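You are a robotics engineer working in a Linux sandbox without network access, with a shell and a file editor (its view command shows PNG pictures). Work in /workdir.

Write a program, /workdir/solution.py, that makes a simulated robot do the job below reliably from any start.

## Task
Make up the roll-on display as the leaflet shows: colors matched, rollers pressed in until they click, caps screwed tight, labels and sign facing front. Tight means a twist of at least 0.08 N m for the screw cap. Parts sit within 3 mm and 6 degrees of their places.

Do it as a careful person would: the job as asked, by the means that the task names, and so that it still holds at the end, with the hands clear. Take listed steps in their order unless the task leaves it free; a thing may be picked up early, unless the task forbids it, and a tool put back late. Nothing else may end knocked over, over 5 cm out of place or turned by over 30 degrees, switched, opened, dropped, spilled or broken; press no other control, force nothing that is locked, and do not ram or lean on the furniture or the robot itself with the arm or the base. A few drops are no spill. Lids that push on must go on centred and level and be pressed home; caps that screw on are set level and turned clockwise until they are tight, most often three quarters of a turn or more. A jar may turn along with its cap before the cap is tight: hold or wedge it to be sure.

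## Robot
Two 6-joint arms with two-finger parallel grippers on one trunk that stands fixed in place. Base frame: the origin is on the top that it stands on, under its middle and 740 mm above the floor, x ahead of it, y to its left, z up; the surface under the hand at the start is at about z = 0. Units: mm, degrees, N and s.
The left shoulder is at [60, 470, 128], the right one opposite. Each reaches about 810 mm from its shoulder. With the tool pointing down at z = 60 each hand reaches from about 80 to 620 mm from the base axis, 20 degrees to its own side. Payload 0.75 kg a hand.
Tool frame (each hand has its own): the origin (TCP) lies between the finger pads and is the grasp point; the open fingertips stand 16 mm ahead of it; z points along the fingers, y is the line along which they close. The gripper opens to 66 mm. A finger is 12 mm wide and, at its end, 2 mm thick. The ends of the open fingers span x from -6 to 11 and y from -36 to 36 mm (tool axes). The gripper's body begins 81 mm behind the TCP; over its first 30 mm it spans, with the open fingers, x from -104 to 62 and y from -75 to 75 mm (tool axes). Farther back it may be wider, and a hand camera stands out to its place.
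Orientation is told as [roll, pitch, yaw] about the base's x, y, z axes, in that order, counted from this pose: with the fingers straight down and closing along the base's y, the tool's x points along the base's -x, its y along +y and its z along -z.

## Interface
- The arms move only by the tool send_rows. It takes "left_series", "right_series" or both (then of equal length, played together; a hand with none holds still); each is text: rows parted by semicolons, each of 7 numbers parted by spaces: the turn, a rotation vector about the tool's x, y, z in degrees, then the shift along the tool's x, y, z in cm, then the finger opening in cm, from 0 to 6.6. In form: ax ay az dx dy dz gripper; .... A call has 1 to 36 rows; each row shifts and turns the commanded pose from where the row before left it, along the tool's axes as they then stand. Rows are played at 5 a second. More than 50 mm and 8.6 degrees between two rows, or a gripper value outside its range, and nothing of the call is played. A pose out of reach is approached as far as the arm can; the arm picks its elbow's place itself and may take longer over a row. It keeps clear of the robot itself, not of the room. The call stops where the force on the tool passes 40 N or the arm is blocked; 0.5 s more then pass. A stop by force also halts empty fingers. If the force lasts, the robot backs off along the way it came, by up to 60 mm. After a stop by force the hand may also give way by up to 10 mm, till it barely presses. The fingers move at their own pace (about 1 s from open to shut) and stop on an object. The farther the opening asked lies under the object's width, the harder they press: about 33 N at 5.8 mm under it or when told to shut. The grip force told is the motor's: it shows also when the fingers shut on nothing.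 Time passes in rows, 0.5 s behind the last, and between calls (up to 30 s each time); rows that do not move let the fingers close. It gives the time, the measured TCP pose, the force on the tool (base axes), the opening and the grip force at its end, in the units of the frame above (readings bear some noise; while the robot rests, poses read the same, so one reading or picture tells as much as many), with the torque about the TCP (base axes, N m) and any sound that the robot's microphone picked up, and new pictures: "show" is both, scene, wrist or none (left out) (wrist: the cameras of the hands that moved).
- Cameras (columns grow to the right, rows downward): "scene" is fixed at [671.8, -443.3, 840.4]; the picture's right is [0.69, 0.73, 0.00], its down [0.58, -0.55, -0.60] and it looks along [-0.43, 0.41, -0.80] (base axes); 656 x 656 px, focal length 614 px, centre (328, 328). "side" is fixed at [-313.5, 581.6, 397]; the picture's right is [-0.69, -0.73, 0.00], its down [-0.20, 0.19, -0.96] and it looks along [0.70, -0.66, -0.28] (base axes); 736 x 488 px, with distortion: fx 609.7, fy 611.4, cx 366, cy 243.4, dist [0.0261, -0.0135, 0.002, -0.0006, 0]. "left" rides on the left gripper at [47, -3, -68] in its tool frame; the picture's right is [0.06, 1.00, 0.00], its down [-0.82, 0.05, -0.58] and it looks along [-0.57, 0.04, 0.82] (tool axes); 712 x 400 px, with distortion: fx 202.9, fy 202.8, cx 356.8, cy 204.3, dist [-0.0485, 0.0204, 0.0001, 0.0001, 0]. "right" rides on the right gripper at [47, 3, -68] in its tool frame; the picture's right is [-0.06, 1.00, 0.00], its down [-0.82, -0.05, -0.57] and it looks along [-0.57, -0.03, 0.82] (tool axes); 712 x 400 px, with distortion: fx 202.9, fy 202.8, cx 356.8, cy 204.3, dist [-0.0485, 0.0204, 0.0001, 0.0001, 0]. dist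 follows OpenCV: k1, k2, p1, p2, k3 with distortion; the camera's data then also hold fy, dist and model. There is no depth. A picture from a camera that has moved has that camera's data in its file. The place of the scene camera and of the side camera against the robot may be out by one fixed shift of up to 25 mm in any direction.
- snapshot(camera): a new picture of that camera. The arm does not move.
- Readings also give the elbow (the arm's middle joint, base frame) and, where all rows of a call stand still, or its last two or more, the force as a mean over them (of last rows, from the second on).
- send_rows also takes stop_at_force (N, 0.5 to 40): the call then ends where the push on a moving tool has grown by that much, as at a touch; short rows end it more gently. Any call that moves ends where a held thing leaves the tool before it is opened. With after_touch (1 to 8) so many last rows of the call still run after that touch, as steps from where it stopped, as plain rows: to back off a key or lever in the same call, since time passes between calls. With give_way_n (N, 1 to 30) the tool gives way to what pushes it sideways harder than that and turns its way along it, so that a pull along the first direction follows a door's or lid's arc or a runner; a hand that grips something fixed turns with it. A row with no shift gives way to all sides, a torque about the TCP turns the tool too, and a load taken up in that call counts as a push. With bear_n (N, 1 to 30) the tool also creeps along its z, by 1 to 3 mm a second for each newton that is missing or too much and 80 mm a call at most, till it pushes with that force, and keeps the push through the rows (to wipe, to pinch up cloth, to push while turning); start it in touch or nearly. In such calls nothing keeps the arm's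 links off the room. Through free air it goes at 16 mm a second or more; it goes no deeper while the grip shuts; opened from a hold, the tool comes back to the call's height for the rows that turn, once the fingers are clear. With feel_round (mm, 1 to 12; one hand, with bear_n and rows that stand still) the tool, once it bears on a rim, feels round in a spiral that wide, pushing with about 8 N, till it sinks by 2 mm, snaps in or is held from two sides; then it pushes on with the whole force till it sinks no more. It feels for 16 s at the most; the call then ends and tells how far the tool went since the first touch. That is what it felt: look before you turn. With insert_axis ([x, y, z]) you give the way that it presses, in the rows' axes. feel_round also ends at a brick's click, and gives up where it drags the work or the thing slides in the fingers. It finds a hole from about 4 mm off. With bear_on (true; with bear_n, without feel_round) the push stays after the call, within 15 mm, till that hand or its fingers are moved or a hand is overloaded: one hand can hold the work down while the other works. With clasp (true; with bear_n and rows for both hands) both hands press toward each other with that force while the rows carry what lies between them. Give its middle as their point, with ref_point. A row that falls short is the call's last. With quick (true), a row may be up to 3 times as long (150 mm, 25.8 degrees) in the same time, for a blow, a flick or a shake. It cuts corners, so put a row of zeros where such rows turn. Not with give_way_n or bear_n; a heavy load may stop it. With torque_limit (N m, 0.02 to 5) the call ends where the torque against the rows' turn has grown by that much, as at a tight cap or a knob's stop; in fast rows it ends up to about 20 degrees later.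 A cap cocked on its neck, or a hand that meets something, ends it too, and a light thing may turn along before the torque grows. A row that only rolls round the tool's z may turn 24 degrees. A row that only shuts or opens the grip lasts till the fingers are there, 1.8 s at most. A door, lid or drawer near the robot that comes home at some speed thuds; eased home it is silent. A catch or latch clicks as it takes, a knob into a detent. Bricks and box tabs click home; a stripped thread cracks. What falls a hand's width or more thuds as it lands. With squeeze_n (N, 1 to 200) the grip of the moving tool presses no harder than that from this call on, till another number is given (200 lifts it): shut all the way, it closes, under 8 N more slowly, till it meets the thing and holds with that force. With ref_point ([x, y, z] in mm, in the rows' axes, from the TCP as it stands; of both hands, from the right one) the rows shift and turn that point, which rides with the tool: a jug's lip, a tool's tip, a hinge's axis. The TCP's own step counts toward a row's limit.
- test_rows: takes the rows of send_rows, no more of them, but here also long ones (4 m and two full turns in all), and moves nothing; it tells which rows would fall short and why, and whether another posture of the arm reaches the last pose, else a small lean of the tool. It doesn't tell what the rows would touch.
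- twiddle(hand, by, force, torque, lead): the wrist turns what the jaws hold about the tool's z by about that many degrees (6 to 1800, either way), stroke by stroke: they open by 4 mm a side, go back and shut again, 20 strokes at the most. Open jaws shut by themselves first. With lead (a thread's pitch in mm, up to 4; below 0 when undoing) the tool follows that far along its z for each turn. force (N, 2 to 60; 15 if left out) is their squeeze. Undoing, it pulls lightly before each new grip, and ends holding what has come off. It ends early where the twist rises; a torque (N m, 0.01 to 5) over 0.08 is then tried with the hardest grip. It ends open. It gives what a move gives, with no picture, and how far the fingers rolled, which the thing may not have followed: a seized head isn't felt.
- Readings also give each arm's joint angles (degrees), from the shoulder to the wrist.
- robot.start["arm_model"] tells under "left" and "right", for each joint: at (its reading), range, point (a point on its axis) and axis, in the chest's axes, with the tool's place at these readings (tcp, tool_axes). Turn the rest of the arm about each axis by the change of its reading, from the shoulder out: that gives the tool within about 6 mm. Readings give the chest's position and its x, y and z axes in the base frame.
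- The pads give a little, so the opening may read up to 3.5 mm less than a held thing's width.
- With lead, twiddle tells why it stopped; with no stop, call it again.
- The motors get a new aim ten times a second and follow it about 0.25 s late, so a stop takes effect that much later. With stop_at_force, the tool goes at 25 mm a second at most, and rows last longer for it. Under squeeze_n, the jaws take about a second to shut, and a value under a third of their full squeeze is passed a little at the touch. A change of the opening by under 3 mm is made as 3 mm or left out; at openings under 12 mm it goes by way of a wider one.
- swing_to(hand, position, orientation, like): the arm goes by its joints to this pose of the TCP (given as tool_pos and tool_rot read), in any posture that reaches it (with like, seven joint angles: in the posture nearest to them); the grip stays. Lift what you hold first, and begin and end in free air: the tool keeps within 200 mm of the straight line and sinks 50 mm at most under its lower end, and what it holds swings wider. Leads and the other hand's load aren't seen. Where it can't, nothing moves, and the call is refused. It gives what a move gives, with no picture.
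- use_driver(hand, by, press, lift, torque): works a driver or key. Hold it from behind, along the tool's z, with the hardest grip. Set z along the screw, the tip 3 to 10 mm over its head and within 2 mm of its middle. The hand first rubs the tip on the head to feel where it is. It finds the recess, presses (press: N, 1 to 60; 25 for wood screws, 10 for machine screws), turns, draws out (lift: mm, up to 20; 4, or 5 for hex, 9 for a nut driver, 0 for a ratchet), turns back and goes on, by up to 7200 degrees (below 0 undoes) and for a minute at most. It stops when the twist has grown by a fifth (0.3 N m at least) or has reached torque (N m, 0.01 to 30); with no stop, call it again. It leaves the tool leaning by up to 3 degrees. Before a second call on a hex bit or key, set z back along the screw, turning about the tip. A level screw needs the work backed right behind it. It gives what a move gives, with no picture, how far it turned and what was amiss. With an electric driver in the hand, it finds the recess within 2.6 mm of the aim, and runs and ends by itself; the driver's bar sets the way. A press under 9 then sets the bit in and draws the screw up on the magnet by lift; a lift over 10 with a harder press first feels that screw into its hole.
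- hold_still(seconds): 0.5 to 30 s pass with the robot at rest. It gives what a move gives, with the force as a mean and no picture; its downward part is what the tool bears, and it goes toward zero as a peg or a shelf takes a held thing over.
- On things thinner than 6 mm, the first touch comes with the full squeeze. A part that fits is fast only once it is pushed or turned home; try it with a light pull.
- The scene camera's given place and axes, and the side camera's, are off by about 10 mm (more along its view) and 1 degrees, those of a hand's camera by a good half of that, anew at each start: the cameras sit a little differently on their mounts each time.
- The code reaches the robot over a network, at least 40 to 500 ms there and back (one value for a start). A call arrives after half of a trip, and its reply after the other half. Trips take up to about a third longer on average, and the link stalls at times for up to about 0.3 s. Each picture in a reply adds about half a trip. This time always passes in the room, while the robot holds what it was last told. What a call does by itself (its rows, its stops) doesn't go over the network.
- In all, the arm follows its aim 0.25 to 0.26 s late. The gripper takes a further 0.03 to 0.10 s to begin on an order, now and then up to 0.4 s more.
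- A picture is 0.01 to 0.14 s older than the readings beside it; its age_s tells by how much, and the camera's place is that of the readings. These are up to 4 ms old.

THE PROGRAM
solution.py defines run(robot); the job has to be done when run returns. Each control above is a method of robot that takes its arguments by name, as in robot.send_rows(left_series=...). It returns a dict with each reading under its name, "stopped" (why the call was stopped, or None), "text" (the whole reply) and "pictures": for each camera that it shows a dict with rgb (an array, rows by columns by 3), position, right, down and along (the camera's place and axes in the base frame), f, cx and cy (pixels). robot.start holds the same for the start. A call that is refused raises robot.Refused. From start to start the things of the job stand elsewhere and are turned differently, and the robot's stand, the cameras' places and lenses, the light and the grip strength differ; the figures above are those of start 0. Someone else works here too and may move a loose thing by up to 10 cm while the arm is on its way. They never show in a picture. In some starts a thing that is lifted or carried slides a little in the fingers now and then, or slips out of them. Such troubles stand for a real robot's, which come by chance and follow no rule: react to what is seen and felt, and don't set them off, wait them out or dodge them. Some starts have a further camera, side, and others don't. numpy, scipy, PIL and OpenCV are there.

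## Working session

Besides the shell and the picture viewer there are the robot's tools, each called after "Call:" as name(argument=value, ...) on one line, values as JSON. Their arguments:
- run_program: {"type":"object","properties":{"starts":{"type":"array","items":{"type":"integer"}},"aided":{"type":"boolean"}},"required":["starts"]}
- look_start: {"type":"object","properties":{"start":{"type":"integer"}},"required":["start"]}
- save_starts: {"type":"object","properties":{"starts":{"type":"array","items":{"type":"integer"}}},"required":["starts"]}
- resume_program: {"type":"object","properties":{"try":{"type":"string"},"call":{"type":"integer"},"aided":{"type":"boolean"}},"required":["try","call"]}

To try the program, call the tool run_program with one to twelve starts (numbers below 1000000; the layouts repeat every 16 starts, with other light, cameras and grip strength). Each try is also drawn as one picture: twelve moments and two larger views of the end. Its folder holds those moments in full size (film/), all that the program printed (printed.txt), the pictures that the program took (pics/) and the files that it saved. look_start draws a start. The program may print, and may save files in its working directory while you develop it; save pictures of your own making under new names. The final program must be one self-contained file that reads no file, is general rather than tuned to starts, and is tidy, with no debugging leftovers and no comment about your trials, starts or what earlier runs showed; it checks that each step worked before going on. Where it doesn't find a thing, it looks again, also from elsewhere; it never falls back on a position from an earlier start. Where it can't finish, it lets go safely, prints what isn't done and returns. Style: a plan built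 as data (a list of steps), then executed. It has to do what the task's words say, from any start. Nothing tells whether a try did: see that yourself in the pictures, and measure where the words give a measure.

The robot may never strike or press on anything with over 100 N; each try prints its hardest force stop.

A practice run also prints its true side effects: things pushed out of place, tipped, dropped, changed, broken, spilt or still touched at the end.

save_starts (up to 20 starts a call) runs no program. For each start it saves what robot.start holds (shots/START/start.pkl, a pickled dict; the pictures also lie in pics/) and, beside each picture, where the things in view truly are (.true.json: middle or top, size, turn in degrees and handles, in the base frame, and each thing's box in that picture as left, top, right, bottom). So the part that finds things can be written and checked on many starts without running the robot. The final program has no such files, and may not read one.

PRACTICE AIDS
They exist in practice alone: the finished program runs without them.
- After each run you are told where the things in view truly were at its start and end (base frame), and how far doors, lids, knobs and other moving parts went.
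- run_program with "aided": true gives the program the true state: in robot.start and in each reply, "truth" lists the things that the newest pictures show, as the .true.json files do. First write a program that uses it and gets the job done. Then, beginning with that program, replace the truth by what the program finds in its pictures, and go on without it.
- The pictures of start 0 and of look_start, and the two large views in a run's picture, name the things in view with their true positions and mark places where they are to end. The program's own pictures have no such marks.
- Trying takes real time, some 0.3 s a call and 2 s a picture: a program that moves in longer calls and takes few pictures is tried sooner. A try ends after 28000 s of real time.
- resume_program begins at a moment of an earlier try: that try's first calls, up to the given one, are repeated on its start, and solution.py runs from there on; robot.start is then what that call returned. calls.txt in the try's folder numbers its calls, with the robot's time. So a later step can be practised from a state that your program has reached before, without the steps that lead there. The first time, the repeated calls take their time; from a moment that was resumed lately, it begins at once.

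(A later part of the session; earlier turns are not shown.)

```bash
cd /workdir && cat src/40_arm.py src/50_room.py src/60_scene.py
```

```text
# ---------------------------------------------------------------------------- arms

OPEN, PAD_X, FINGERTIP = 66.0, 3.4, 16.6
SAG = np.array([0, 1.1, .62, 2, 2.7, 0]) * DEG
FRICTION = np.array([.2, .52, .46, .16, .27, .22]) * DEG
LOAD_FRICTION = np.array([0, .48, 0, 0, 0, 0]) * DEG
STILL = np.array([.05, .07, .07, .15, .12, .2]) * DEG


class Arm:
    """One arm: its readings, its calibration, and moves that allow for sag and friction."""

    def __init__(self, robot, name):
        self.robot, self.name = robot, name
        self.side = 1 if name == 'left' else -1
        self.signs = np.array([-self.side, 1, 1, -self.side, 1, -self.side])
        self.shoulder = np.array([60, 470 * self.side, 128.0])
        self.offsets, self.trim = np.zeros(6), np.zeros(6)
        self.read(robot.start)
        along = unit(np.array([-.5736, .0344 * self.side, .8184]))
        down = unit(np.cross(along, [.06 * self.side, .998, 0]))
        self.nominal_mount = pose(np.stack([np.cross(down, along), down, along], 1),
                                  (47, -2.85 * self.side, -68.5))
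        self.mount = self.nominal_mount
        self.aim, self.grip = None, OPEN
        self.held = self.grasp = self.source = self.width = None

    def read(self, reply):
        """Take the readings over; the told tool pose refines the rounded joint angles."""
        self.reply, self.opening = reply, reply[self.name + '_opening']
        self.force, self.torque = np.array(reply[self.name + '_force']), np.array(reply[self.name + '_ft_torque'])
        self.heard = str(reply.get('heard', ''))
        q = np.array(reply[self.name + '_joint angles'])[[0, 1, 3, 4, 5, 6]] * DEG * self.signs
        frames = link_frames(self.shoulder, q)
        told = Rotation.from_euler('xyz', reply[self.name + '_tool_rot'], degrees=True).as_matrix()
        error = np.r_[Rotation.from_matrix(told @ FINGERS_DOWN @ frames[6, :3, :3].T).as_rotvec(),
                      reply[self.name + '_tool_pos'] - frames[6, :3, 3]]
        weight = np.array([573] * 3 + [10] * 3)
        self.q = q + np.linalg.lstsq(np.vstack([jacobian(frames) * weight[:, None], 573 * np.eye(6)]),
                                     np.r_[error * weight, np.zeros(6)], rcond=None)[0]

    def frames(self, q):
        return link_frames(self.shoulder, q + self.offsets)

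    def fk(self, q):
        return self.frames(q)[..., 6, :, :]

    def ik(self, T, near=None):
        q = joint_angles(self.shoulder, T, None if near is None else near + self.offsets) - self.offsets
        return np.where(((q > JOINT_LOW) & (q < JOINT_HIGH)).all(-1, keepdims=True), q, np.nan)

    @property
    def tool(self):
        return self.fk(self.q)

    def leaned(self, T, most):
        """The pose leaned about the fingertips, no more than it takes to bring it within reach."""
        tips = pose(place=apply(T, Z * FINGERTIP))
        axis = unit(np.cross(Z, self.shoulder - T[:3, 3]))
        poses = tips @ spin(axis, np.arange(0, most + .1, 1.5) * DEG) @ inv(tips) @ T
        reached = ~np.isnan(self.ik(poses)[:, :5]).any(1)
        return poses[reached.argmax()]

    def send(self, steps, **options):
        """Play rows of (turn, shift) in the tool's frame, with the grip as it is."""
        rows = [' '.join(f'{v:.5f}' for v in (*step[:3] / DEG, *step[3:] / 10, self.grip / 10)) for step in steps]
        self.read(self.robot.send_rows(**{self.name + '_series': ';'.join(rows)}, **options))

    def look(self):
        self.send(np.zeros((1, 6)), show='wrist')
        return View(self, self.reply['pictures'][self.name])

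    def lead(self, q, heading):
        """How far each joint's aim must lie beyond q for the joint to come to rest there."""
        frames = self.frames(q)
        joints = frames[:6, :3, 3]
        axes = jacobian(frames)[:3].T
        load = sum(share * dot(np.cross(frames[k, :3, 3] - joints, -Z), axes) * (np.arange(6) < k)
                   for k, share in ((2, .3), (4, .25), (5, .45))) / 300
        return -SAG * load + self.trim + heading * (FRICTION + LOAD_FRICTION * np.abs(load))

    def swing(self, aim):
        """Go to a joint aim by an absolute command, which makes the commanded pose known."""
        T = link_frames(self.shoulder, aim)[6]
        R = T[:3, :3] @ FINGERS_DOWN
        yaw = np.arctan2(R[1, 0], R[0, 0])
        rest = rot(-Z * yaw) @ R
        angles = [np.arctan2(-rest[1, 2], rest[1, 1]), np.arctan2(-rest[2, 0], rest[0, 0]), yaw]
        self.read(self.robot.swing_to(hand=self.name, position=T[:3, 3].tolist(),
                                      orientation=np.degrees(angles).tolist(),
                                      like=np.insert(aim * self.signs / DEG, 2, 0).tolist()))
        self.aim = None if self.reply['stopped'] else aim

    def play(self, aims, pace=30.0):
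        """Send the commanded pose through joint aims, at most pace mm a row."""
        if self.aim is None:
            self.swing(self.q + self.lead(self.q, 0))
            if self.aim is None:
                raise Trouble(f'the {self.name} arm is blocked')
        path = [self.aim]
        for aim in aims:
            ends = link_frames(self.shoulder, np.linspace(path[-1], aim, 9))[:, 6]
            steps = log6(inv(ends[:-1]) @ ends[1:])
            count = 8 * max(norm(steps[:, 3:]).max() / pace, norm(steps[:, :3]).max() / (7.5 * DEG),
                            np.abs(aim - path[-1]).max() / (8 * 9 * DEG))
            path += list(np.linspace(path[-1], aim, int(count) + 2)[1:])
        poses = link_frames(self.shoulder, np.array(path))[:, 6]
        steps, self.aim = log6(inv(poses[:-1]) @ poses[1:]), None
        for first in range(0, len(steps), 36):
            self.send(steps[first:first + 36])
            if self.reply['stopped']:
                raise Trouble(f'the {self.name} arm was stopped: {self.reply["stopped"]}')
        self.aim = path[-1]

    def follow(self, path, pace=30.0):
        """Move the joints through a path in free air."""
        aims, last = [], self.q
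        for q in path:
            heading = np.sign(q - last) * (np.abs(q - last) > STILL)
            if np.abs(q - last).max() > 1.5 * DEG:
                aims.append(last + self.lead(last, .7 * heading))
            aims.append(q + self.lead(q, heading))
            last = q
        self.play(aims, pace)
        self.trim += .12 * np.clip(last - self.q, -.4 * DEG, .4 * DEG)

    def line(self, goal, spacing=25.0):
        """Joint path of a straight tool move from here to a pose."""
        step, path = log6(inv(self.tool) @ goal), [self.q]
        count = int(max(norm(step[3:]) / spacing, norm(step[:3]) / (10 * DEG))) + 1
        for k in range(count):
            path.append(self.ik(self.tool @ exp6(step * (k + 1) / count), path[-1]))
            if np.isnan(path[-1]).any():
                raise Trouble(f'the {self.name} arm cannot reach along its line')
        return path[1:]

    def move(self, goal, pace=20.0):
        self.follow(self.line(goal), pace)

    def settle(self, goal, across=.8, along=2.0, point=(0, 0, 0), tries=8):
        """Correct the tool's pose until a point on it is right, level and in height."""
        for _ in range(tries):
            error = apply(goal, point) - apply(self.tool, point)
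            turn = norm(log6(inv(self.tool) @ goal)[:3])
            if norm(error[:2]) < across and abs(error[2]) < along and turn < .8 * DEG:
                return
            self.move(goal)

    def fingers(self, opening, squeeze=200):
        self.grip = opening
        self.send(np.zeros((1, 6)), squeeze_n=squeeze)

# ---------------------------------------------------------------------------- clearance

def block(T, low, high, rounding=0.0):
    """An obstacle: a box in a frame, its upright edges rounded."""
    return T @ pose(place=np.add(low, high) / 2), np.subtract(high, low) / 2, rounding


def hand_balls(opening):
    """Balls (x, y, z, radius) that cover the hand; those of its body include a margin."""
    slices = ((15, -2, 8.5, 1.3, 1.3), (9, -4.3, 9.8, 3, 2.4), (2, -6.8, 11.2, 4.8, 3.5),
              (-8, -10.5, 13.3, 7.5, 5.2), (-21, -15, 16, 11, 7.5), (-36, -22, 27, 14, 11),
              (-52, -29, 36, 15, 14), (-70, -30, 37, 17, 16))
    fingers = [(x, s * (opening / 2 + y), z, r) for z, low, high, y, r in slices
               for x in np.linspace(low + r, high - r, 3) for s in (1, -1)]
    body = [(x, y, -96, 22) for x in (-30, -4, 21, 47) for y in (-60, -30, 0, 30, 60)]
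    return np.array(fingers + body + [(47, 0, -73, 18), (-77, 0, -108, 35), (-50, 0, -125, 35),
                                      (0, 0, -140, 45), (0, 0, -200, 50)], float)


def clearance(balls, obstacles):
    """Least gap between the obstacles and each set of balls."""
    flat = balls.reshape(-1, 4)
    gaps = np.full(len(flat), 60.0)
    for T, half, rounding in obstacles:
        local = np.abs((flat[:, :3] - T[:3, 3]) @ T[:3, :3]) - half
        near = np.flatnonzero((local[:, 0] < 110) & (local[:, 1] < 110) & (local[:, 2] < 110))
        level, upright = local[near, :2] + rounding, local[near, 2]
        level = norm(np.maximum(level, 0)) + np.minimum(level.max(1), 0) - rounding
        gap = np.hypot(np.maximum(level, 0), np.maximum(upright, 0)) + np.minimum(np.maximum(level, upright), 0)
        gaps[near] = np.minimum(gaps[near], gap - flat[near, 3])
    return gaps.reshape(balls.shape[:-1]).min(-1)


def carried(T, balls):
    places = apply(T, balls[:, :3])
    return np.concatenate([places, np.broadcast_to(balls[:, 3:], places.shape[:-1] + (1,))], -1)


def arm_clearance(arm, q, opening, obstacles, load=None):
    """Least gap of arm, hand and load (balls in the tool's frame) for each set of joint angles."""
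    frames = arm.frames(q)
    hand = carried(frames[..., 6, :, :], hand_balls(opening) if load is None
                   else np.vstack([hand_balls(opening), load]))
    links = np.concatenate([
        carried(frames[..., 1, :, :], np.array([(0, 0, 200, 55), (0, 0, 300, 60.0)])),
        carried(frames[..., 2, :, :], np.array([(0, 0, z, 50.0) for z in (0, 80, 160, 240)]))], -2)
    base = [block(standing(*arm.shoulder[:2]), (-105, -105, -50), (105, 105, 22), 55),
            block(standing(*arm.shoulder[:2]), (-68, -68, 0), (68, 68, 190), 40)]
    return np.minimum(clearance(hand, obstacles + base), clearance(links, obstacles))


def find_route(arm, goal, obstacles, risks=(), load=None, level=None):
    """Joint path to a goal: direct where that is clear, else the shortest by lifted waypoints.

    It also leaves out the risks where it can. level is a tool direction that is to stay upright.
    """
    def lifted(q, height):
        return arm.ik(shift(z=height) @ arm.fk(q), q)

    def between(height, out):
        middle = (arm.q + goal) / 2
        T = arm.fk(middle)
        if level is not None:
            up = T[:3, :3] @ level
            T[:3, :3] = rot(unit(np.cross(up, Z)) * angle_between(up, Z)) @ T[:3, :3]
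        T[:3, 3] = (arm.shoulder + (T[:3, 3] - arm.shoulder) * out) * [1, 1, 0] + height * Z
        return arm.ik(T, middle)

    def clear(points, things, wanted, slope):
        path = np.vstack([np.linspace(a, b, int(np.abs(b - a).max() / (2.5 * DEG)) + 2)
                          for a, b in zip(points, points[1:])])
        tools = arm.fk(path)
        if level is not None and (tools[:, 2, :3] @ level).min() < np.cos(25 * DEG):
            return False
        gaps = arm_clearance(arm, path, max(arm.grip, arm.opening), things, load)
        ramps = [gaps[k] - 1 + slope * norm(tools[:, :3, 3] - tools[k, :3, 3]) for k in (0, -1)]
        return (gaps >= np.minimum(wanted, np.minimum(*ramps))).all()

    starts, goals = ([[]] + [[lifted(q, h)] for h in (35, 80, 140)] for q in (arm.q, goal))
    middles = [[]] + [[between(height, out)] for height in (170, 240, 310) for out in (1, .8)]
    routes = [np.array([arm.q, *a, *b, *c, goal]) for a in starts for b in middles for c in goals]
    routes = sorted((r for r in routes if not np.isnan(r).any()),
                    key=lambda r: norm(np.diff(r, axis=0) * [2, 2, 2, .5, .7, .3]).sum())
    for risks, wanted, slope in ((list(risks), 18, .15), ([], 18, .15), ([], 9, .04)):
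        for route in routes:
            if (not risks or clear(route, risks, 5, .1)) and clear(route, obstacles, wanted, slope):
                return list(route[1:])
    raise Trouble(f'no clear way for the {arm.name} arm')


# ---------------------------------------------------------------------------- the workplace

BOXES = {'bottle': (((-15, -15, 0), (15, 15, 64), 2), ((-10, -10, 64), (10, 10, 76), 10)),
         'plug': (((-9.4, -9.4, 0), (9.4, 9.4, 27), 9.4),),
         'cap': (((-13.5, -13.5, 0), (13.5, 13.5, 34), 13.5),),
         'sign': ((*SIGN_BOX, 0),)}
SLIDE = 14.0  # room left under a carried part, which may slide in the fingers
SURVEY = ((410, 380, 12, 25), (280, 380, 0, 45), (140, 210, -10, 66), (150, 40, -10, 66),
          (280, 130, 0, 66), (410, 130, 12, 66))
SECOND_SURVEY = ((340, 470, 10, 66), (470, 260, 15, 66), (330, 230, 0, 66), (160, 300, -20, 66),
                 (70, 170, -20, 66), (250, 20, 0, 66), (400, 20, 20, 66))
RACK_VIEWS = ((0, 90, 150, 0, 0, 0), (-10, 80, 160, -70, 0, 0), (-70, 40, 170, 0, 30, 0),
              (-40, 90, 170, -60, 30, 0), (-120, 40, 140, -45, 50, 0), (-20, 150, 180, -20, 0, -25),
              (-20, 100, 170, 0, 0, 20), (-30, 130, 170, 170, -15, 0))


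class Part:
    """A part of the display, and what is known about it."""

    def __init__(self, kind, color=None):
        self.kind, self.color = kind, color
        self.name = kind if color is None else f'{COLORS[color]} {kind}'
        self.pose, self.views, self.failed_at = None, [], []
        self.missed, self.seated = True, False

    @property
    def middle(self):
        return apply(self.pose, Z * BOXES[self.kind][-1][1][2] / 2)

    def blocks(self, T=None):
        return [block(self.pose if T is None else T, *box) for box in BOXES[self.kind]]

    def balls(self):
        if self.kind == 'sign':
            return np.array([(0, y, z, 6.0) for y in np.linspace(-51, 51, 8) for z in np.linspace(4, 136, 9)])
        radius = SHAPES[self.kind].radius + 3 * (self.kind == 'bottle')
        heights = np.linspace(radius * .8, SHAPES[self.kind].height - radius * .8, 4)
        return np.array([(0, 0, z, radius) for z in heights])


class Workplace:
    """The arms and everything on the table: finds things, and moves the arms clear of them."""

    def __init__(self, robot):
        self.robot, self.arms = robot, [Arm(robot, name) for name in ('left', 'right')]
        self.rack = self.leaflet = self.holder = None
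        self.parts = {(kind, color): Part(kind, color) for kind in SHAPES for color in range(6)}
        self.sign, self.calibrated = Part('sign'), False

    def everything(self):
        return [*self.parts.values(), self.sign]

    def lying_about(self):
        held = [arm.held for arm in self.arms]
        return [part for part in self.everything() if part.pose is not None and part not in held]
< truncated lines 299-302 >
... @ shift(z=SEATS[part.kind])

    def on_bottle(self, part):
        return (part.pose is not None and part.kind in SEATS and self.parts['bottle', part.color].seated
                and norm(part.pose[:3, 3] - self.seat(part)[:3, 3]) < 9 and part.pose[2, 2] > .9)

    def ground(self, points):
        x, y = np.moveaxis(apply(inv(self.rack), points)[..., :2], -1, 0)
        pocket = (np.abs(x) < POCKET_HALF) & (np.abs(y[..., None] - POCKET_Y).min(-1) < POCKET_HALF)
        return np.select([pocket, (x > RACK_FRONT) & (x < RACK_BACK) & (np.abs(y) < RACK_HALF),
                          (np.abs(x - STRIP_X) < 20) & (np.abs(y) < 153)], [POCKET_FLOOR, RACK_TOP, STRIP_TOP], 0.0)

    def fixtures(self):
        origin = pose()
        things = [block(origin, (-500, -900, -100), (900, 900, 0)), block(origin, (-500, -900, 0), (900, -615, 900)),
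                  block(origin, (-70, -55, 0), (55, 55, 900), 50)]
        margin = 0 if self.calibrated else 30
        if not self.calibrated:
            things.append(block(origin, (40, -560, 0), (620, 560, 90 if self.holder is not None else 160)))
        if self.leaflet is None:
            leaflet, half = standing(410 if self.rack is None else self.rack[0, 3] + 100, -60), 330
        else:
            leaflet, half = self.leaflet, LEAFLET_HALF + 12 + margin
        things.append(block(leaflet @ spin(Y, LEAFLET_LEAN), (-5 - margin, -half, -20), (120, half, LEAFLET_LENGTH + 5)))
        if self.holder is not None:
            things.append(block(self.holder, *HOLDER_BOX))
            if not self.calibrated:
                things.append(block(self.holder, (-35, -85, 0), (35, 85, 160)))
        if self.calibrated:
            ends = np.r_[RACK_HALF, np.c_[POCKET_Y + POCKET_HALF, POCKET_Y - POCKET_HALF].ravel(), -RACK_HALF]
            boxes = [((-20, low, 0), (20, high, RACK_TOP)) for high, low in ends.reshape(-1, 2)] + [
                ((RACK_FRONT, -RACK_HALF, 0), (-POCKET_HALF, RACK_HALF, RACK_TOP)),
                ((POCKET_HALF, -RACK_HALF, 0), (RACK_BACK, RACK_HALF, RACK_TOP)),
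                ((-14, -RACK_HALF - 22, 0), (14, RACK_HALF + 22, POCKET_FLOOR - 2)),
                ((STRIP_X - 21, -155, 0), (STRIP_X + 21, 155, STRIP_TOP))]
            things += [block(self.rack, *box) for box in boxes]
        return things

    def obstacles(self, arm=None, without=()):
        """Fixtures and parts, and with an arm given also the other arm."""
        things = self.fixtures() + [b for part in self.lying_about() if part not in without for b in part.blocks()]
        for other in self.arms:
            if arm not in (None, other):
                frames = other.frames(other.q)
                things += [block(frames[1], (-50, -55, 0), (70, 55, 340)), block(frames[2], (-50, -50, -50), (50, 50, 320)),
                           block(frames[6], (-110, -80, -240), (70, 80, -60)), block(frames[6], (-30, -60, -60), (35, 60, 20))]
                if other.held:
                    things += other.held.blocks(frames[6] @ other.grasp)
        return things

    def risks(self):
        """Where a loose thing would be in the way if someone had moved it unseen."""
        loose = [part for part in self.lying_about() if not part.seated]
        return [block(standing(*part.middle[:2]), (-125, -125, -200), (125, 125, 2 * part.middle[2] + 4), 125)
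                for part in loose]

    # ------------------------------------------------------------------------ moving in free air

    def travel(self, arm, q):
        """Bring an arm, with what it holds, to joint angles by a clear way."""
        load = level = None
        if arm.held:
            load = carried(arm.grasp, arm.held.balls())
            load = np.vstack([load, carried(pose(place=-SLIDE * arm.tool[2, :3]), load)])
            upright = all((arm.fk(end) @ arm.grasp)[2, 2] > .95 for end in (arm.q, q))
            level = arm.grasp[:3, 2] if upright and arm.held.kind in ('bottle', 'sign') else None
        arm.follow(find_route(arm, q, self.obstacles(arm), () if arm.held else self.risks(), load, level),
                   22 if arm.held else 35)

    def try_to_go(self, arm, T):
        """Go to a pose, or to one a little higher or nearer; tells whether that was possible."""
        inward = unit((arm.shoulder - T[:3, 3]) * [1, 1, 0])
        poses = pose(place=[inward * d + Z * h for h in (0, 30, 60) for d in (0, 20, 45, 80)]) @ T
        for q in arm.ik(poses):
            if not np.isnan(q).any() and arm_clearance(arm, q, OPEN, self.obstacles(arm)) > 5:
                try:
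                    self.travel(arm, q)
                    return True
                except Trouble:
                    if arm.aim is None:
                        raise
        return False

    def park(self, arm):
        T = tool_pose((300, 450 * arm.side, 270))
        if norm(arm.tool[:3, 3] - T[:3, 3]) > 20:
            self.travel(arm, arm.ik(T))

    def make_room(self, arm):
        for other in self.arms:
            if other is not arm and not other.held:
                self.park(other)

    # ------------------------------------------------------------------------ looking

    def prepare(self, view):
        """Keep the rack's color patches from being taken for parts."""
        for color, y in enumerate(POCKET_Y):
            view.hide(apply(self.rack, [(PATCH_X + a, y + b, RACK_TOP) for a in (-9, 9) for b in (-24, 24)]), color)
        return view

    def in_sight(self, eyes, point, things):
        rays = point + np.linspace(.02, .75, 50)[:, None] * (eyes[..., None, :] - point)
        return clearance(np.concatenate([rays, np.ones_like(rays[..., :1])], -1), things) > 0

    def look(self, arm):
        """Take a picture, and note which loose parts it misses at their places."""
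        view = self.prepare(arm.look())
        for part in self.lying_about():
            if part.kind in SHAPES and not (part.seated or part.missed) and norm(part.middle - view.eye) < 300:
                score, pixels = overlap(view, part.kind, part.color, part.pose)
                around = part.middle + np.array([X, -X, Y, -Y, Z]) * 8
                if pixels > 80 and score < .03 and (view.classes_of(around) != HIDDEN).all():
                    things = self.obstacles(arm, [part]) + (arm.held.blocks(arm.tool @ arm.grasp) if arm.held else [])
                    part.missed = all(self.in_sight(view.eye, point, things) for point in around)
                    note('missed?', part.name, part.missed) #D
        return view

    def look_at(self, point, wish, without=(), arms=None, distances=(125, 165, 215)):
        """A picture of a point, from the direction that costs least by wish(directions to the eye)."""
        azimuth, slant, distance = (grid.ravel() for grid in np.meshgrid(
            np.arange(0, 360, 20) * DEG, np.array([8, 25, 42, 58, 72]) * DEG, np.array(distances, float)))
        turns = spin(Z, azimuth) @ spin(Y, 12 * DEG - slant) @ pose(FINGERS_DOWN)
        towards = apply(spin(Z, azimuth) @ spin(Y, -slant), [Z])[:, 0]
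        eyes, options = point + towards * distance[:, None], []
        free = self.in_sight(eyes, point, self.obstacles(without=without))
        for arm in arms or self.arms:
            tools = pose(place=eyes) @ turns @ pose(place=-arm.mount[:3, 3])
            q = arm.ik(tools)
            good = free & ~np.isnan(q).any(1)
            gaps = arm_clearance(arm, q[good], OPEN, self.obstacles(arm if arms else None))
            costs = (wish(towards[good]) + distance[good] / 120 + .4 * posture_cost(q[good]) + .12 * norm(q[good] - arm.q)
                     + np.maximum(125 - tools[good, 2, 3], 0) / 30 + np.where(gaps < 15, np.inf, 12 / np.maximum(gaps, 1)))
            options += [(cost, arm, joints) for cost, joints in zip(costs, q[good]) if np.isfinite(cost)]
        for _, arm, q in sorted(options, key=lambda option: option[0])[:8]:
            self.make_room(arm)
            try:
                arm.grip = OPEN if arm_clearance(arm, arm.q, OPEN, self.obstacles(arm)) > 3 else arm.grip
                self.travel(arm, q)
                return self.look(arm)
            except Trouble:
                if arm.aim is None:
                    raise
        raise Trouble('there is no place to look from')

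    def survey(self, arm, stations, look):
        self.make_room(arm)
        views = []
        for x, y, tilt, opening in stations:
            if self.try_to_go(arm, tool_pose((x, y * arm.side, 235), 0, tilt * DEG)):
                arm.grip = opening if not self.calibrated else OPEN
                arm.fingers(arm.grip)
                views.append(look(arm))
        return views

    # ------------------------------------------------------------------------ finding

    def find_fixtures(self, views):
        def free(points):
            off_rack = (np.abs(apply(inv(self.rack), points)[..., :2] - (10, 0)) > (55, 185)).any(-1)
            return off_rack & (points[..., 0] > 200) & (points[..., 0] < 600)

        for view in views:
            view.update()
            self.prepare(view)
        self.leaflet, self.holder = find_leaflet(views, self.rack), find_holder(views, free)

    def set_up(self):
        """Calibrate both arms at the rack, and find the fixtures and the parts."""
        def sight(new):
            views.extend(new)
            for view in new:
                view.update()
                rough = spot_rack(view)
                exact = rough and camera_from_rack(view, rough[1], (8, 4, 2.5, 2))
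                if exact:
                    sightings.append((view, *exact))
                    self.rack = rough[0] if self.rack is None else self.rack

        views, sightings, finger_views = [], [], []
        for stations in (SURVEY, SECOND_SURVEY):
            for arm in self.arms:
                new = self.survey(arm, stations, Arm.look)
                finger_views += new if stations is SURVEY else []
                fit_mount(arm, [view for view in finger_views if view.arm is arm])
                sight(new)
            if sightings:
                self.rack = calibrate(self.arms, self.rack, sightings, finger_views)
                self.find_fixtures(views)
                if self.holder is not None and self.leaflet is not None:
                    break
        if not sightings:
            raise Trouble('the rack is not to be seen')
        for arm in self.arms[::-1]:
            self.make_room(arm)
            for x, y, z, *angles in RACK_VIEWS:
                yaw, tilt, roll = np.multiply(angles, (arm.side, 1, arm.side)) * DEG
                place = (self.rack[0, 3] + x, y * arm.side + min(self.rack[1, 3], 0) * (arm.side < 0) / 2, z)
                if self.try_to_go(arm, tool_pose(place, yaw, tilt, roll)):
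                    sight([arm.look()])
        if min(sum(view.arm is arm for view, *_ in sightings) for arm in self.arms) < 4:
            raise Trouble('the rack was seen too seldom to calibrate the arms')
        self.rack = calibrate(self.arms, self.rack, sightings, finger_views)
        self.find_fixtures(views)
        self.calibrated = True
        note('cal', [sum(view.arm is arm for view, *_ in sightings) for arm in self.arms], self.rack[:2, 3], [a.offsets / DEG for a in self.arms]) #D
        if self.holder is not None:
            self.sign.pose, self.sign.missed = self.holder @ shift(z=SIGN_FOOT), False
        self.find_parts(views, list(self.parts.values()))
        self.find_missed()

    def may_lie(self, part, place):
        """Whether a place is on the table and not taken by a known thing of the part's color."""
        known = [other.middle for other in self.lying_about()
                 if other is not part and other.color == part.color and not other.missed]
        at_leaflet = self.leaflet is not None and (apply(inv(self.leaflet), place)[0] > 0
                                                   and abs(apply(inv(self.leaflet), place)[1]) < LEAFLET_HALF)
        return (-60 < place[0] < 680 and abs(place[1]) < 610 and not at_leaflet
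                and all(norm((place - other)[:2]) > 19 for other in known))

    def search_seat(self, views, part):
        """The score and pose of a plug or cap if it sat loosely on its bottle."""
        if part.kind not in SEATS or not self.parts['bottle', part.color].seated:
            return []
        T = self.seat(part) @ shift(z=2)
        near = best_views(views, part.kind, part.color, T, 3)
        T, count = fit_part(near, part.kind, part.color, T, IN_RACK)
        return [(agreement(views, part.kind, part.color, T), T)] * (count > 15)

    def find_parts(self, views, wanted, least=.45):
        """Look for parts in views; those of one color can't share a place."""
        def apart(choice):
            places = [middle_of(part.kind, T)[:2] for part, (_, T) in zip(group, choice) if T is not None]
            return all(norm(a - b) > 19 for a, b in itertools.combinations(places, 2))

        for color in range(6):
            group = [part for part in wanted if part.color == color]
            options = [search_part(views, part.kind, color, self.ground, lambda place: self.may_lie(part, place))
                       + self.search_seat(views, part) + [(least, None)] for part in group]
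            best = max(filter(apart, itertools.product(*options)), key=lambda choice: sum(c[0] for c in choice))
            for part, (score, T) in zip(group, best):
                if T is not None:
                    part.pose, part.missed, part.views = T, False, best_views(views, part.kind, color, T, 6)
                note('find', part.name, round(score, 2), None if T is None else (part.middle, is_lying(T))) #D

    def find_missed(self):
        """Look for the parts whose places are unknown: near the last place, then everywhere."""
        def missed():
            return [part for part in self.parts.values() if part.missed]

        views = []
        for part in missed():
            if part.pose is not None and part.missed:
                for direction in (X, -X):
                    views.append(self.look_at(part.middle * [1, 1, 0] + Z * 35,
                                              lambda d: 3 * angle_between(d, Z + .3 * direction), [part], distances=(260, 310)))
                self.find_parts(views, missed(), .55)
        for stations, arm in itertools.product((SECOND_SURVEY, SURVEY), self.arms):
            if missed():
                views += self.survey(arm, stations, self.look)
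                self.find_parts(views, missed(), .5)
        for part in missed():
            part.pose, part.missed = None, False


def posture_cost(q):
    """Grows toward the joints' limits and toward a straight wrist."""
    room = np.minimum(q - JOINT_LOW, JOINT_HIGH - q) / DEG
    return ((np.maximum(1 - room / 12, 0) ** 2).sum(-1) + 3 * np.maximum(1 - np.abs(q[..., 4]) / (25 * DEG), 0) ** 2
            + .15 * np.abs(q[..., 3]) + .04 * q[..., 5] ** 2)
```

```bash
cd /workdir && cat src/70_handling.py
```

```text
# ---------------------------------------------------------------------------- grasps and transfers

SPINS = spin(Z, np.arange(24) * 15 * DEG)
PADS = shift(PAD_X, 0, FINGERTIP - 6)
HOVER = 42.0


class Grips:
    """The ways to hold a part: tool poses in its frame, with tilts, widths and costs.

    A place gives the pads' contact (x, z) on the part, its depth behind the fingertips, and a cost.
    Where a length is given, the part may also be pinched by its ends.
    """

    def __init__(self, width, tilts, places, spins=range(24), length=None):
        rows = [(shift(x, 0, z) @ tool_pose((0, 0, 0), 0, tilt * DEG) @ shift(-PAD_X, 0, depth - FINGERTIP),
                 tilt, width, cost) for x, z, depth, cost in places for tilt in tilts]
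        rows += [(shift(z=length / 2) @ spin(X, side * np.pi / 2) @ pose(FINGERS_DOWN)
                  @ shift(-PAD_X, 0, 6 - FINGERTIP), 90, length, 4) for side in (1, -1) if length]
        self.poses, self.tilts, self.widths, self.costs = map(np.array, zip(*rows))
        self.spins = np.isin(np.arange(24), spins)


GRIPS = {'bottle': Grips(30, range(0, 121, 15), ((0, 38, 7, 0), (0, 51, 6, .8)), (0, 6, 12, 18)),
         'plug': Grips(17.5, range(-110, 121, 10), ((0, 17, 6.5, 0), (0, 17, 4, 1.5)), length=27),
         'cap': Grips(27, range(-110, 121, 10), ((0, 22, 9, 0), (0, 22, 5, 1.5)), length=34),
         'sign': Grips(6, range(0, 61, 10), ((0, 122, 6, 0), (-15, 122, 6, .3), (-30, 122, 6, 1)), (6, 18))}


class NoWay(Trouble):
    """No grip was found that fits among the things around."""


class Leg:
    """One carry: the arm, the grip's number and pose in the part's frame, and the part's two poses."""

    def __init__(self, cost, arm, number, grip, source, target):
        self.cost, self.arm, self.number, self.grip = cost, arm, number, grip
        self.source, self.target = source, target


class Handling(Workplace):
    """Examines, picks up, carries and sets down any part."""

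    def hold_costs(self, arm, part, T, things, hover=HOVER):
        """Cost of holding a part at a pose, for each grip and spin; infinite where it can't be done."""
        grips = GRIPS[part.kind]
        tools = T @ SPINS @ grips.poses[:, None]
        costs = np.full(tools.shape[:2], np.inf)
        for width in set(grips.widths):
            good = (grips.spins & (grips.widths == width)[:, None] & (tools[..., 2, 2] < .2)
                    & (np.abs(tools[..., 2, 1]) < .3))
            q = arm.ik(tools[good])
            q = np.stack([q] + [arm.ik(shift(z=h) @ tools[good], q) for h in (hover / 3, hover)], 1)
            good[good] = reached = ~np.isnan(q).any((1, 2))
            q, own = q[reached], tools[good]
            gaps = arm_clearance(arm, q, width + 6.5, things[1:]).min(1)
            above_table = clearance(carried(own, hand_balls(width + 6.5)), things[:1])
            costs[good] = (posture_cost(q).max(1) + 2 * np.abs(q[:, 0] - q[:, 2]).max(1) ** 2
                           + 3 * np.abs(own[:, 2, 1]) + .8 * angle_between(own[:, :3, 2], -Z) ** 2
                           + sum(2 * ((own[:, :3, :3] * F[:3, :3]).sum((1, 2)) > 2.85) for F in part.failed_at)
                           + np.where((gaps < .8) | (above_table < 0), np.inf, 6 / (np.maximum(gaps, 0) + 1)))
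        return costs

    @staticmethod
    def best_leg(arm, part, source, source_costs, target, target_costs):
        """The cheapest grip for both ends; a round part may be spun on the way."""
        grips = GRIPS[part.kind]
        if not grips.spins.all():
            total = source_costs + target_costs + grips.costs[:, None]
            g, s = np.unravel_index(total.argmin(), total.shape)
            return Leg(total[g, s], arm, g, SPINS[s] @ grips.poses[g], source, target)
        total = source_costs.min(1) + target_costs.min(1) + grips.costs
        g = total.argmin()
        return Leg(total[g], arm, g, grips.poses[g],
                   source @ SPINS[source_costs[g].argmin()], target @ SPINS[target_costs[g].argmin()])

    def free_spots(self, part, things):
        """Free places on the table, those in easy reach of both arms first."""
        spots = level_grid(np.arange(100, 420, 20.0), np.arange(-400, 401, 20.0), 0).reshape(-1, 3)
        room = clearance(np.c_[spots + Z * 12, np.zeros(len(spots))][:, None], things[1:])
        costs = 40 / np.maximum(room, 1) + np.abs(spots[:, 1]) / 90 + norm(spots - part.middle) / 600
        chosen = []
        for k in np.argsort(costs):
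            if room[k] > 32 and all(norm(spots[k] - other) > 45 for other in chosen):
                chosen.append(spots[k])
        return chosen

    def lift_for(self, part, T):
        """How high a part must rise to come clear of what it stands in."""
        return HOVER + 25 * (part.kind == 'sign' or (self.ground(T[:3, 3]) == POCKET_FLOOR and T[2, 3] < RACK_TOP))

    def plan_transfer(self, part, goal, liking=0.0, away_from=None):
        """The first leg of the best way to the goal, and whether it is the only one.

        liking holds an extra cost at the goal for each grip. Without a goal, any free spot will do
        that isn't near the place to keep away from.
        """
        things = self.obstacles(without=[part])
        first = {arm: self.hold_costs(arm, part, part.pose, things, self.lift_for(part, part.pose))
                 for arm in self.arms}
        if not any(np.isfinite(costs).any() for costs in first.values()):
            raise NoWay(f'no grip on the {part.name} was found')
        best, direct = (np.inf, None), False
        if goal is not None:
            last = {arm: self.hold_costs(arm, part, goal, things) + np.reshape(liking, (-1, 1)) for arm in self.arms}
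            leg = min((self.best_leg(arm, part, part.pose, first[arm], goal, last[arm]) for arm in self.arms),
                      key=lambda leg: leg.cost)
            best, direct = (leg.cost, leg), True
        ways = {'bottle': [(h, False) for h in range(0, 360, 30)], 'sign': [],
                'plug': [(h, True) for h in range(0, 360, 30)],
                'cap': [(0, False)] + [(h, True) for h in range(0, 360, 30)]}[part.kind]
        spots = [spot for spot in self.free_spots(part, things) if away_from is None or norm(spot - away_from) > 150]
        for count, spot in enumerate(spots[:14]):
            if best[0] < 6 + .7 * count:
                break
            for heading, lying in ways:
                rest = resting(part.kind, *spot[:2], heading * DEG, lying)
                there = {arm: self.hold_costs(arm, part, rest, things) for arm in self.arms}
                leg = min((self.best_leg(arm, part, part.pose, first[arm], rest, there[arm]) for arm in self.arms),
                          key=lambda leg: leg.cost)
                onward = 0 if goal is None else min(
                    self.best_leg(arm, part, rest, there[arm], goal, last[arm]).cost for arm in self.arms)
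                cost = 3 + leg.cost + onward + (lying and part.kind == 'cap')
                if cost < best[0]:
                    best, direct = (cost, leg), False
        if not np.isfinite(best[0]):
            raise NoWay(f'no way to carry the {part.name} was found')
        leg = best[1]
        note('plan', part.name, leg.arm.name, 'direct' if direct else 'relay', round(best[0], 2), 'grip', leg.number, 'tilts', [round(np.degrees(np.arctan2(-(T @ leg.grip)[2, 0], -(T @ leg.grip)[2, 2]))) for T in (leg.source, leg.target)], leg.target[:3, 3]) #D
        return leg, direct

    # ------------------------------------------------------------------------ examining

    def locate(self, part):
        """Find a part's exact pose in a close picture."""
        for _ in range(4):
            if part.pose is None:
                part.missed = True
            if any(other.missed for other in self.parts.values()):
                self.find_missed()
            if part.pose is None:
                raise Trouble(f'the {part.name} is not to be found')
            slant = 35 * DEG if part.kind == 'bottle' else 0
            view = self.look_at(part.middle, lambda d: 2 * np.abs(angle_between(d, Z) - slant), [part])
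            found = self.search_seat([view], part) if self.on_bottle(part) else search_part(
                [view], part.kind, part.color, self.ground,
                lambda place: norm((place - part.middle)[:2]) < 40 and self.may_lie(part, place), CLOSE_UP)
            note('locate', part.name, [(round(s, 2), middle_of(part.kind, T).round(1), is_lying(T)) for s, T in found[:2]]) #D
            part.missed = not found or found[0][0] < .5
            if not part.missed:
                same = norm(middle_of(part.kind, found[0][1]) - part.middle) < 10
                part.pose, part.views = found[0][1], [view] + part.views[:6] * int(same)
                return
        raise Trouble(f'the {part.name} is not where it seemed to be')

    def examine(self, part):
        """Locate a part, and look at it from other sides until its front and its top are known."""
        self.locate(part)
        kind, color, eyes = part.kind, part.color, []
        for _ in range(6):
            aligned = [(view, fit_part([view], kind, color, part.pose, CLOSE_UP)[0]) for view in part.views]
            if kind == 'bottle':
                if is_lying(part.pose) and neck_evidence(aligned) < 0:
                    part.pose = turned_over(kind, part.pose)
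                    continue
                shares = logo_shares(aligned, color)
                note('logo', shares) #D
                unseen = np.isnan(shares)
                if np.nan_to_num(shares).max() > .35 or unseen.sum() == 1:
                    part.pose = part.pose @ Bottle.sides[np.where(unseen, .35, shares).argmax()]
                    return
                if is_lying(part.pose):
                    return
                wanted = -(part.pose @ Bottle.sides)[unseen | ~unseen.any(), :3, 0]
            elif is_lying(part.pose):
                evidence = end_evidence(aligned, kind, color)
                note('end', round(evidence, 2)) #D
                if abs(evidence) > 1:
                    if evidence < 0:
                        part.pose = fit_part(part.views[:1], kind, color, turned_over(kind, part.pose), CLOSE_UP)[0]
                    return
                wanted = np.array([part.pose[:3, 2], -part.pose[:3, 2]])
            else:
                return
            view = self.look_at(part.middle, lambda d: -5 * np.clip(d @ wanted.T, 0, .65).sum(1)
                                + sum(4 * (angle_between(d, eye) < 25 * DEG) for eye in eyes), [part])
            eyes.append(view.eye - part.middle)
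            part.views.append(view)
        raise Trouble(f'it is not clear which way the {part.name} faces')

    @staticmethod
    def refit(view, part, T, spread, frame=None, least=.35):
        """A part's pose fitted near T, or None where the view doesn't show it there."""
        if part.kind == 'sign':
            return fit_sign([view], T, spread, T @ shift(z=100) if frame is None else frame)
        T, count = fit_part([view], part.kind, part.color, T, spread, frame)
        score = agreement([view], part.kind, part.color, T)
        note('  refit', part.name, count, round(score, 2)) #D
        return T if count >= 12 and score > least else None

    # ------------------------------------------------------------------------ picking

    def widest_opening(self, arm, part, T, width):
        q = arm.ik(pose(place=np.outer((0, HOVER / 3, HOVER), Z)) @ T, arm.q)
        q, things = q[~np.isnan(q).any(1)], self.obstacles(arm, [part])[1:]
        extras = np.array([20, 16, 12, 9, 6.5, 5])
        gaps = [arm_clearance(arm, q, width + extra, things).min(initial=6) for extra in extras]
        return width + extras[np.minimum(gaps, extras / 2).argmax()]

    def close_in(self, arm, part, source, grip, width, hover=HOVER):
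        """Bring the open fingers round a part, looking at it on the way down; gives its pose."""
        self.make_room(arm)
        self.travel(arm, self.reach(arm, arm.leaned(shift(z=hover) @ source @ grip, 12), arm.ik(source @ grip)))
        arm.fingers(self.widest_opening(arm, part, source @ grip, width))
        for height in (hover, 20):
            arm.settle(arm.leaned(shift(z=height) @ source @ grip, 12), 1.5, 2.5)
            seen = self.refit(self.look(arm), part, source, CLOSE_UP)
            if seen is None or norm(seen[:3, 3] - source[:3, 3]) > 12:
                part.missed = True
                raise Trouble(f'the {part.name} has left its place')
            if any(other.missed and norm(other.middle - part.middle) < 260 for other in self.lying_about()):
                raise Trouble('something nearby has been moved')
            note('  hover', log6(seen @ inv(source))[:3] / DEG, seen[:3, 3] - source[:3, 3]) #D
            part.pose = source = seen
        goal = arm.leaned(source @ grip, 6)
        arm.settle(arm.leaned(shift(z=14) @ goal, 6), 1.0, 2.5, PADS[:3, 3])
        arm.move(goal, 10)
        arm.settle(goal, 1.2, 1.2, PADS[:3, 3], 3)
        note('  at', log6(inv(goal) @ arm.tool)[:3] / DEG, (arm.tool @ PADS - goal @ PADS)[:3, 3], arm.tool[2, 3]) #D
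        return source

    def pick(self, part, leg):
        """Take a part as planned and lift it."""
        arm, width = leg.arm, GRIPS[part.kind].widths[leg.number]
        part.failed_at.append(leg.source @ leg.grip)
        source = self.close_in(arm, part, leg.source, leg.grip, width)
        arm.fingers(0)
        note('  shut', arm.opening, arm.reply[arm.name + '_finger_force']) #D
        off = log6(inv(arm.tool @ PADS) @ source @ leg.grip @ PADS) * [0, 1, 0, 1, 0, 1]
        arm.held, arm.source, arm.width = part, source, width
        arm.grasp = PADS @ exp6(off) @ inv(PADS) @ inv(leg.grip)
        part.seated, part.views = False, []
        if abs(arm.opening - width + 1) > 3.5:
            self.let_go(arm, source)
            raise Trouble(f'the grip on the {part.name} is not right')
        part.failed_at.pop()
        arm.move(arm.leaned(shift(z=self.lift_for(part, source)) @ source @ leg.grip, 12), 12)
        self.check_grasp(arm, self.look(arm))

    def check_grasp(self, arm, view):
        """Measure how the part lies in the fingers now; it may have slid or turned."""
        part, T, pads = arm.held, arm.tool @ arm.grasp, arm.tool @ PADS
        if arm.opening < arm.width / 3:
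            raise Trouble(f'the {part.name} slipped out of the fingers')
        seen = T if part.kind == 'sign' else self.refit(view, part, T, IN_HAND, pads, .7)
        if seen is None and part.kind in SEATS:
            seen, count = fit_pose([view], lambda view, now, reach: measure_silhouette(view, SHAPES[part.kind], now, reach),
                                   T, pads, IN_HAND, (3, 1.5, 1))
            note('  silhouette', count) #D
            seen = seen if count > 20 else None
        if seen is None or norm(seen[:3, 3] - T[:3, 3]) > 4:
            seen = self.search_hand(view, part, T, pads)
        change = log6(inv(pads) @ seen @ inv(T) @ pads) #D
        note('  in hand', change[:3] / DEG, change[3:], arm.opening) #D
        arm.grasp = inv(arm.tool) @ seen
        if abs(arm.opening - arm.width + 1) > 4:
            raise Trouble(f'the {part.name} slid in the fingers')

    @staticmethod
    def search_hand(view, part, T, pads):
        """Find a part that has slid or turned between the pads."""
        kind, color, half, options = part.kind, part.color, SHAPES[part.kind].height / 2, []
        for turn in np.arange(-60, 61, 15) * DEG:
            moves = [pads @ exp6(np.array([0, turn, 0, x * half, 0, z * half])) @ inv(pads) @ T
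                     for x in np.linspace(-.8, .8, 9) for z in np.linspace(-.4, 1.1, 11)]
            seen = max(moves, key=lambda option: agreement([view], kind, color, option))
            seen, count = fit_part([view], kind, color, seen, SLIPPED, pads, (8, 4, 2, 1, 1))
            turned = angle_between(seen[:3, 2], T[:3, 2])
            options.append((agreement([view], kind, color, seen) * (count >= 12) - .15 * turned, seen))
        score, seen = max(options, key=lambda option: option[0])
        note('  SLID', round(score, 2)) #D
        if score < .45:
            raise Trouble(f'the {part.name} is not seen in the fingers')
        return seen

    # ------------------------------------------------------------------------ placing

    @staticmethod
    def reach(arm, T, near=None):
        q = arm.ik(T, None if near is None or np.isnan(near).any() else near)
        if np.isnan(q).any():
            raise Trouble(f'the {arm.name} arm cannot reach the place')
        return q

    def carry(self, arm, target, height):
        """Bring the held part over its target, and look how it lies in the fingers."""
        tool = target @ inv(arm.grasp)
        self.travel(arm, self.reach(arm, arm.leaned(shift(z=height) @ tool, 12), arm.ik(tool)))
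        self.check_grasp(arm, self.look(arm))

    @staticmethod
    def steer(arm, target, across=.7, along=1.5):
        """Bring the held part to a pose, minding its foot."""
        arm.settle(target @ inv(arm.grasp), across, along, arm.grasp[:3, 3])

    def withdraw(self, arm, part, width):
        """Open the fingers a little and lift the hand off."""
        tool = arm.tool
        arm.fingers(max(self.widest_opening(arm, part, tool, width), arm.opening + 6))
        arm.move(arm.leaned(shift(z=20) @ tool, 12), 8)
        arm.move(arm.leaned(shift(z=HOVER) @ tool, 12), 12)

    def let_go(self, arm, T):
        part, arm.held = arm.held, None
        part.pose = T
        self.withdraw(arm, part, arm.width)

    @staticmethod
    def touch_down(arm, target, above, below):
        """Lower the held part in small steps till it rests on something; gives its height over the target."""
        start = arm.force[2]
        for height in np.arange(above, -below - .1, -2.5):
            arm.move(shift(z=height) @ target @ inv(arm.grasp), 6)
            reached = (arm.tool @ arm.grasp)[2, 3] - target[2, 3]
            note('  touch', height, (arm.tool @ arm.grasp)[:3, 3] - target[:3, 3], arm.force) #D
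            if reached - height > 3 or arm.force[2] - start > 9:
                arm.follow([arm.q])
                break
        return reached

    def set_down(self, arm, target):
        """Lower the held part on to a level place and let go."""
        self.steer(arm, shift(z=9) @ target, 2.5, 2.5)
        self.touch_down(arm, target, 3, 7)
        self.let_go(arm, target)

    def relay(self, part, leg):
        self.pick(part, leg)
        self.carry(leg.arm, leg.target, HOVER)
        self.set_down(leg.arm, leg.target)

    def move_aside(self, part, away_from):
        self.examine(part)
        self.relay(part, self.plan_transfer(part, None, away_from=away_from)[0])

    def unblock(self, part):
        """Move away the loose neighbor that hinders a grip on a part most."""
        def cost_without(other):
            things = self.obstacles(without=[part, other])
            return min(self.hold_costs(arm, part, part.pose, things).min() for arm in self.arms)

        near = [other for other in self.lying_about() if other is not part and other.kind in SHAPES
                and not other.seated and not self.on_bottle(other) and norm(other.middle - part.middle) < 170]
        for other in sorted(near, key=lambda other: min(cost_without(other), 50) + norm(other.middle - part.middle) / 10):
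            try:
                return self.move_aside(other, part.middle)
            except NoWay:
                continue
        raise Trouble(f'the {part.name} cannot be taken where it lies')

    def fetch(self, part, goal, liking=0.0):
        """Take a part so that it can be set at the goal, by way of a free spot if need be."""
        for _ in range(6):
            self.examine(part)
            try:
                leg, direct = self.plan_transfer(part, goal, liking)
            except NoWay:
                self.unblock(part)
                continue
            if direct:
                self.pick(part, leg)
                return leg
            self.relay(part, leg)
        raise Trouble(f'the {part.name} could not be brought near its place')

    # ------------------------------------------------------------------------ after a trouble

    def put_aside(self, arm):
        """Set down whatever an arm holds, in the grip as it is, on a free spot."""
        part = arm.held
        try:
            self.check_grasp(arm, self.look(arm))
        except Trouble:
            self.note_losses()
        if arm.held:
            part.pose, things, options = arm.tool @ arm.grasp, self.obstacles(arm), []
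            rests = [arm.source] + [resting(part.kind, *spot[:2], heading * DEG, lying)
                                    for spot in (self.free_spots(part, things) if part.kind in SHAPES else ())
                                    for heading in range(0, 360, 30) for lying in (False, True)]
            for rest in rests:
                targets = rest @ SPINS[::{'bottle': 6, 'sign': 24}.get(part.kind, 1)]
                tools = targets @ inv(arm.grasp)
                q = np.stack([arm.ik(shift(z=height) @ tools) for height in (1.5, HOVER)], 1)
                for k in np.flatnonzero(~np.isnan(q).any((1, 2)) & (tools[:, 2, 2] < -.5) & (np.abs(tools[:, 2, 1]) < .3)):
                    if arm_clearance(arm, q[k], arm.opening + 7, things).min() > 0:
                        unsteady = is_lying(rest) != (part.kind == 'plug')
                        options.append((posture_cost(q[k, 0]) + norm(rest[:3, 3] - part.middle) / 100 + 6 * unsteady, targets[k]))
            if not options:
                raise Trouble(f'there is no place to put the {part.name} down')
            target = min(options, key=lambda option: option[0])[1]
            self.travel(arm, self.reach(arm, arm.leaned(shift(z=self.lift_for(part, target)) @ target @ inv(arm.grasp), 12)))
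            self.set_down(arm, target)

    def note_losses(self):
        for arm in self.arms:
            part = arm.held
            if part and arm.opening < arm.width / 3:
                part.pose, part.missed, arm.held = arm.tool @ arm.grasp, True, None

    def recover(self):
        """After a trouble: both hands empty and well above the table."""
        for arm in self.arms:
            arm.read(self.robot.hold_still(seconds=.5))
        self.note_losses()
        for arm in self.arms:
            if not arm.held and arm.opening > 3 and arm.grip < arm.opening - 1:
                arm.fingers(arm.opening + 8)
            low = (arm.tool @ arm.grasp if arm.held else arm.tool)[2, 3]
            wanted = 45 + (self.ground(arm.tool[:3, 3]) if arm.held and self.calibrated else 60)
            if self.calibrated and abs(apply(inv(self.rack), arm.tool[:3, 3])[0]) < 30:
                wanted = max(wanted, 115 if arm.held else 140)
            if low < wanted:
                arm.move(arm.leaned(shift(z=wanted - low) @ arm.tool, 12), 10)
            if arm.held:
                self.put_aside(arm)
```

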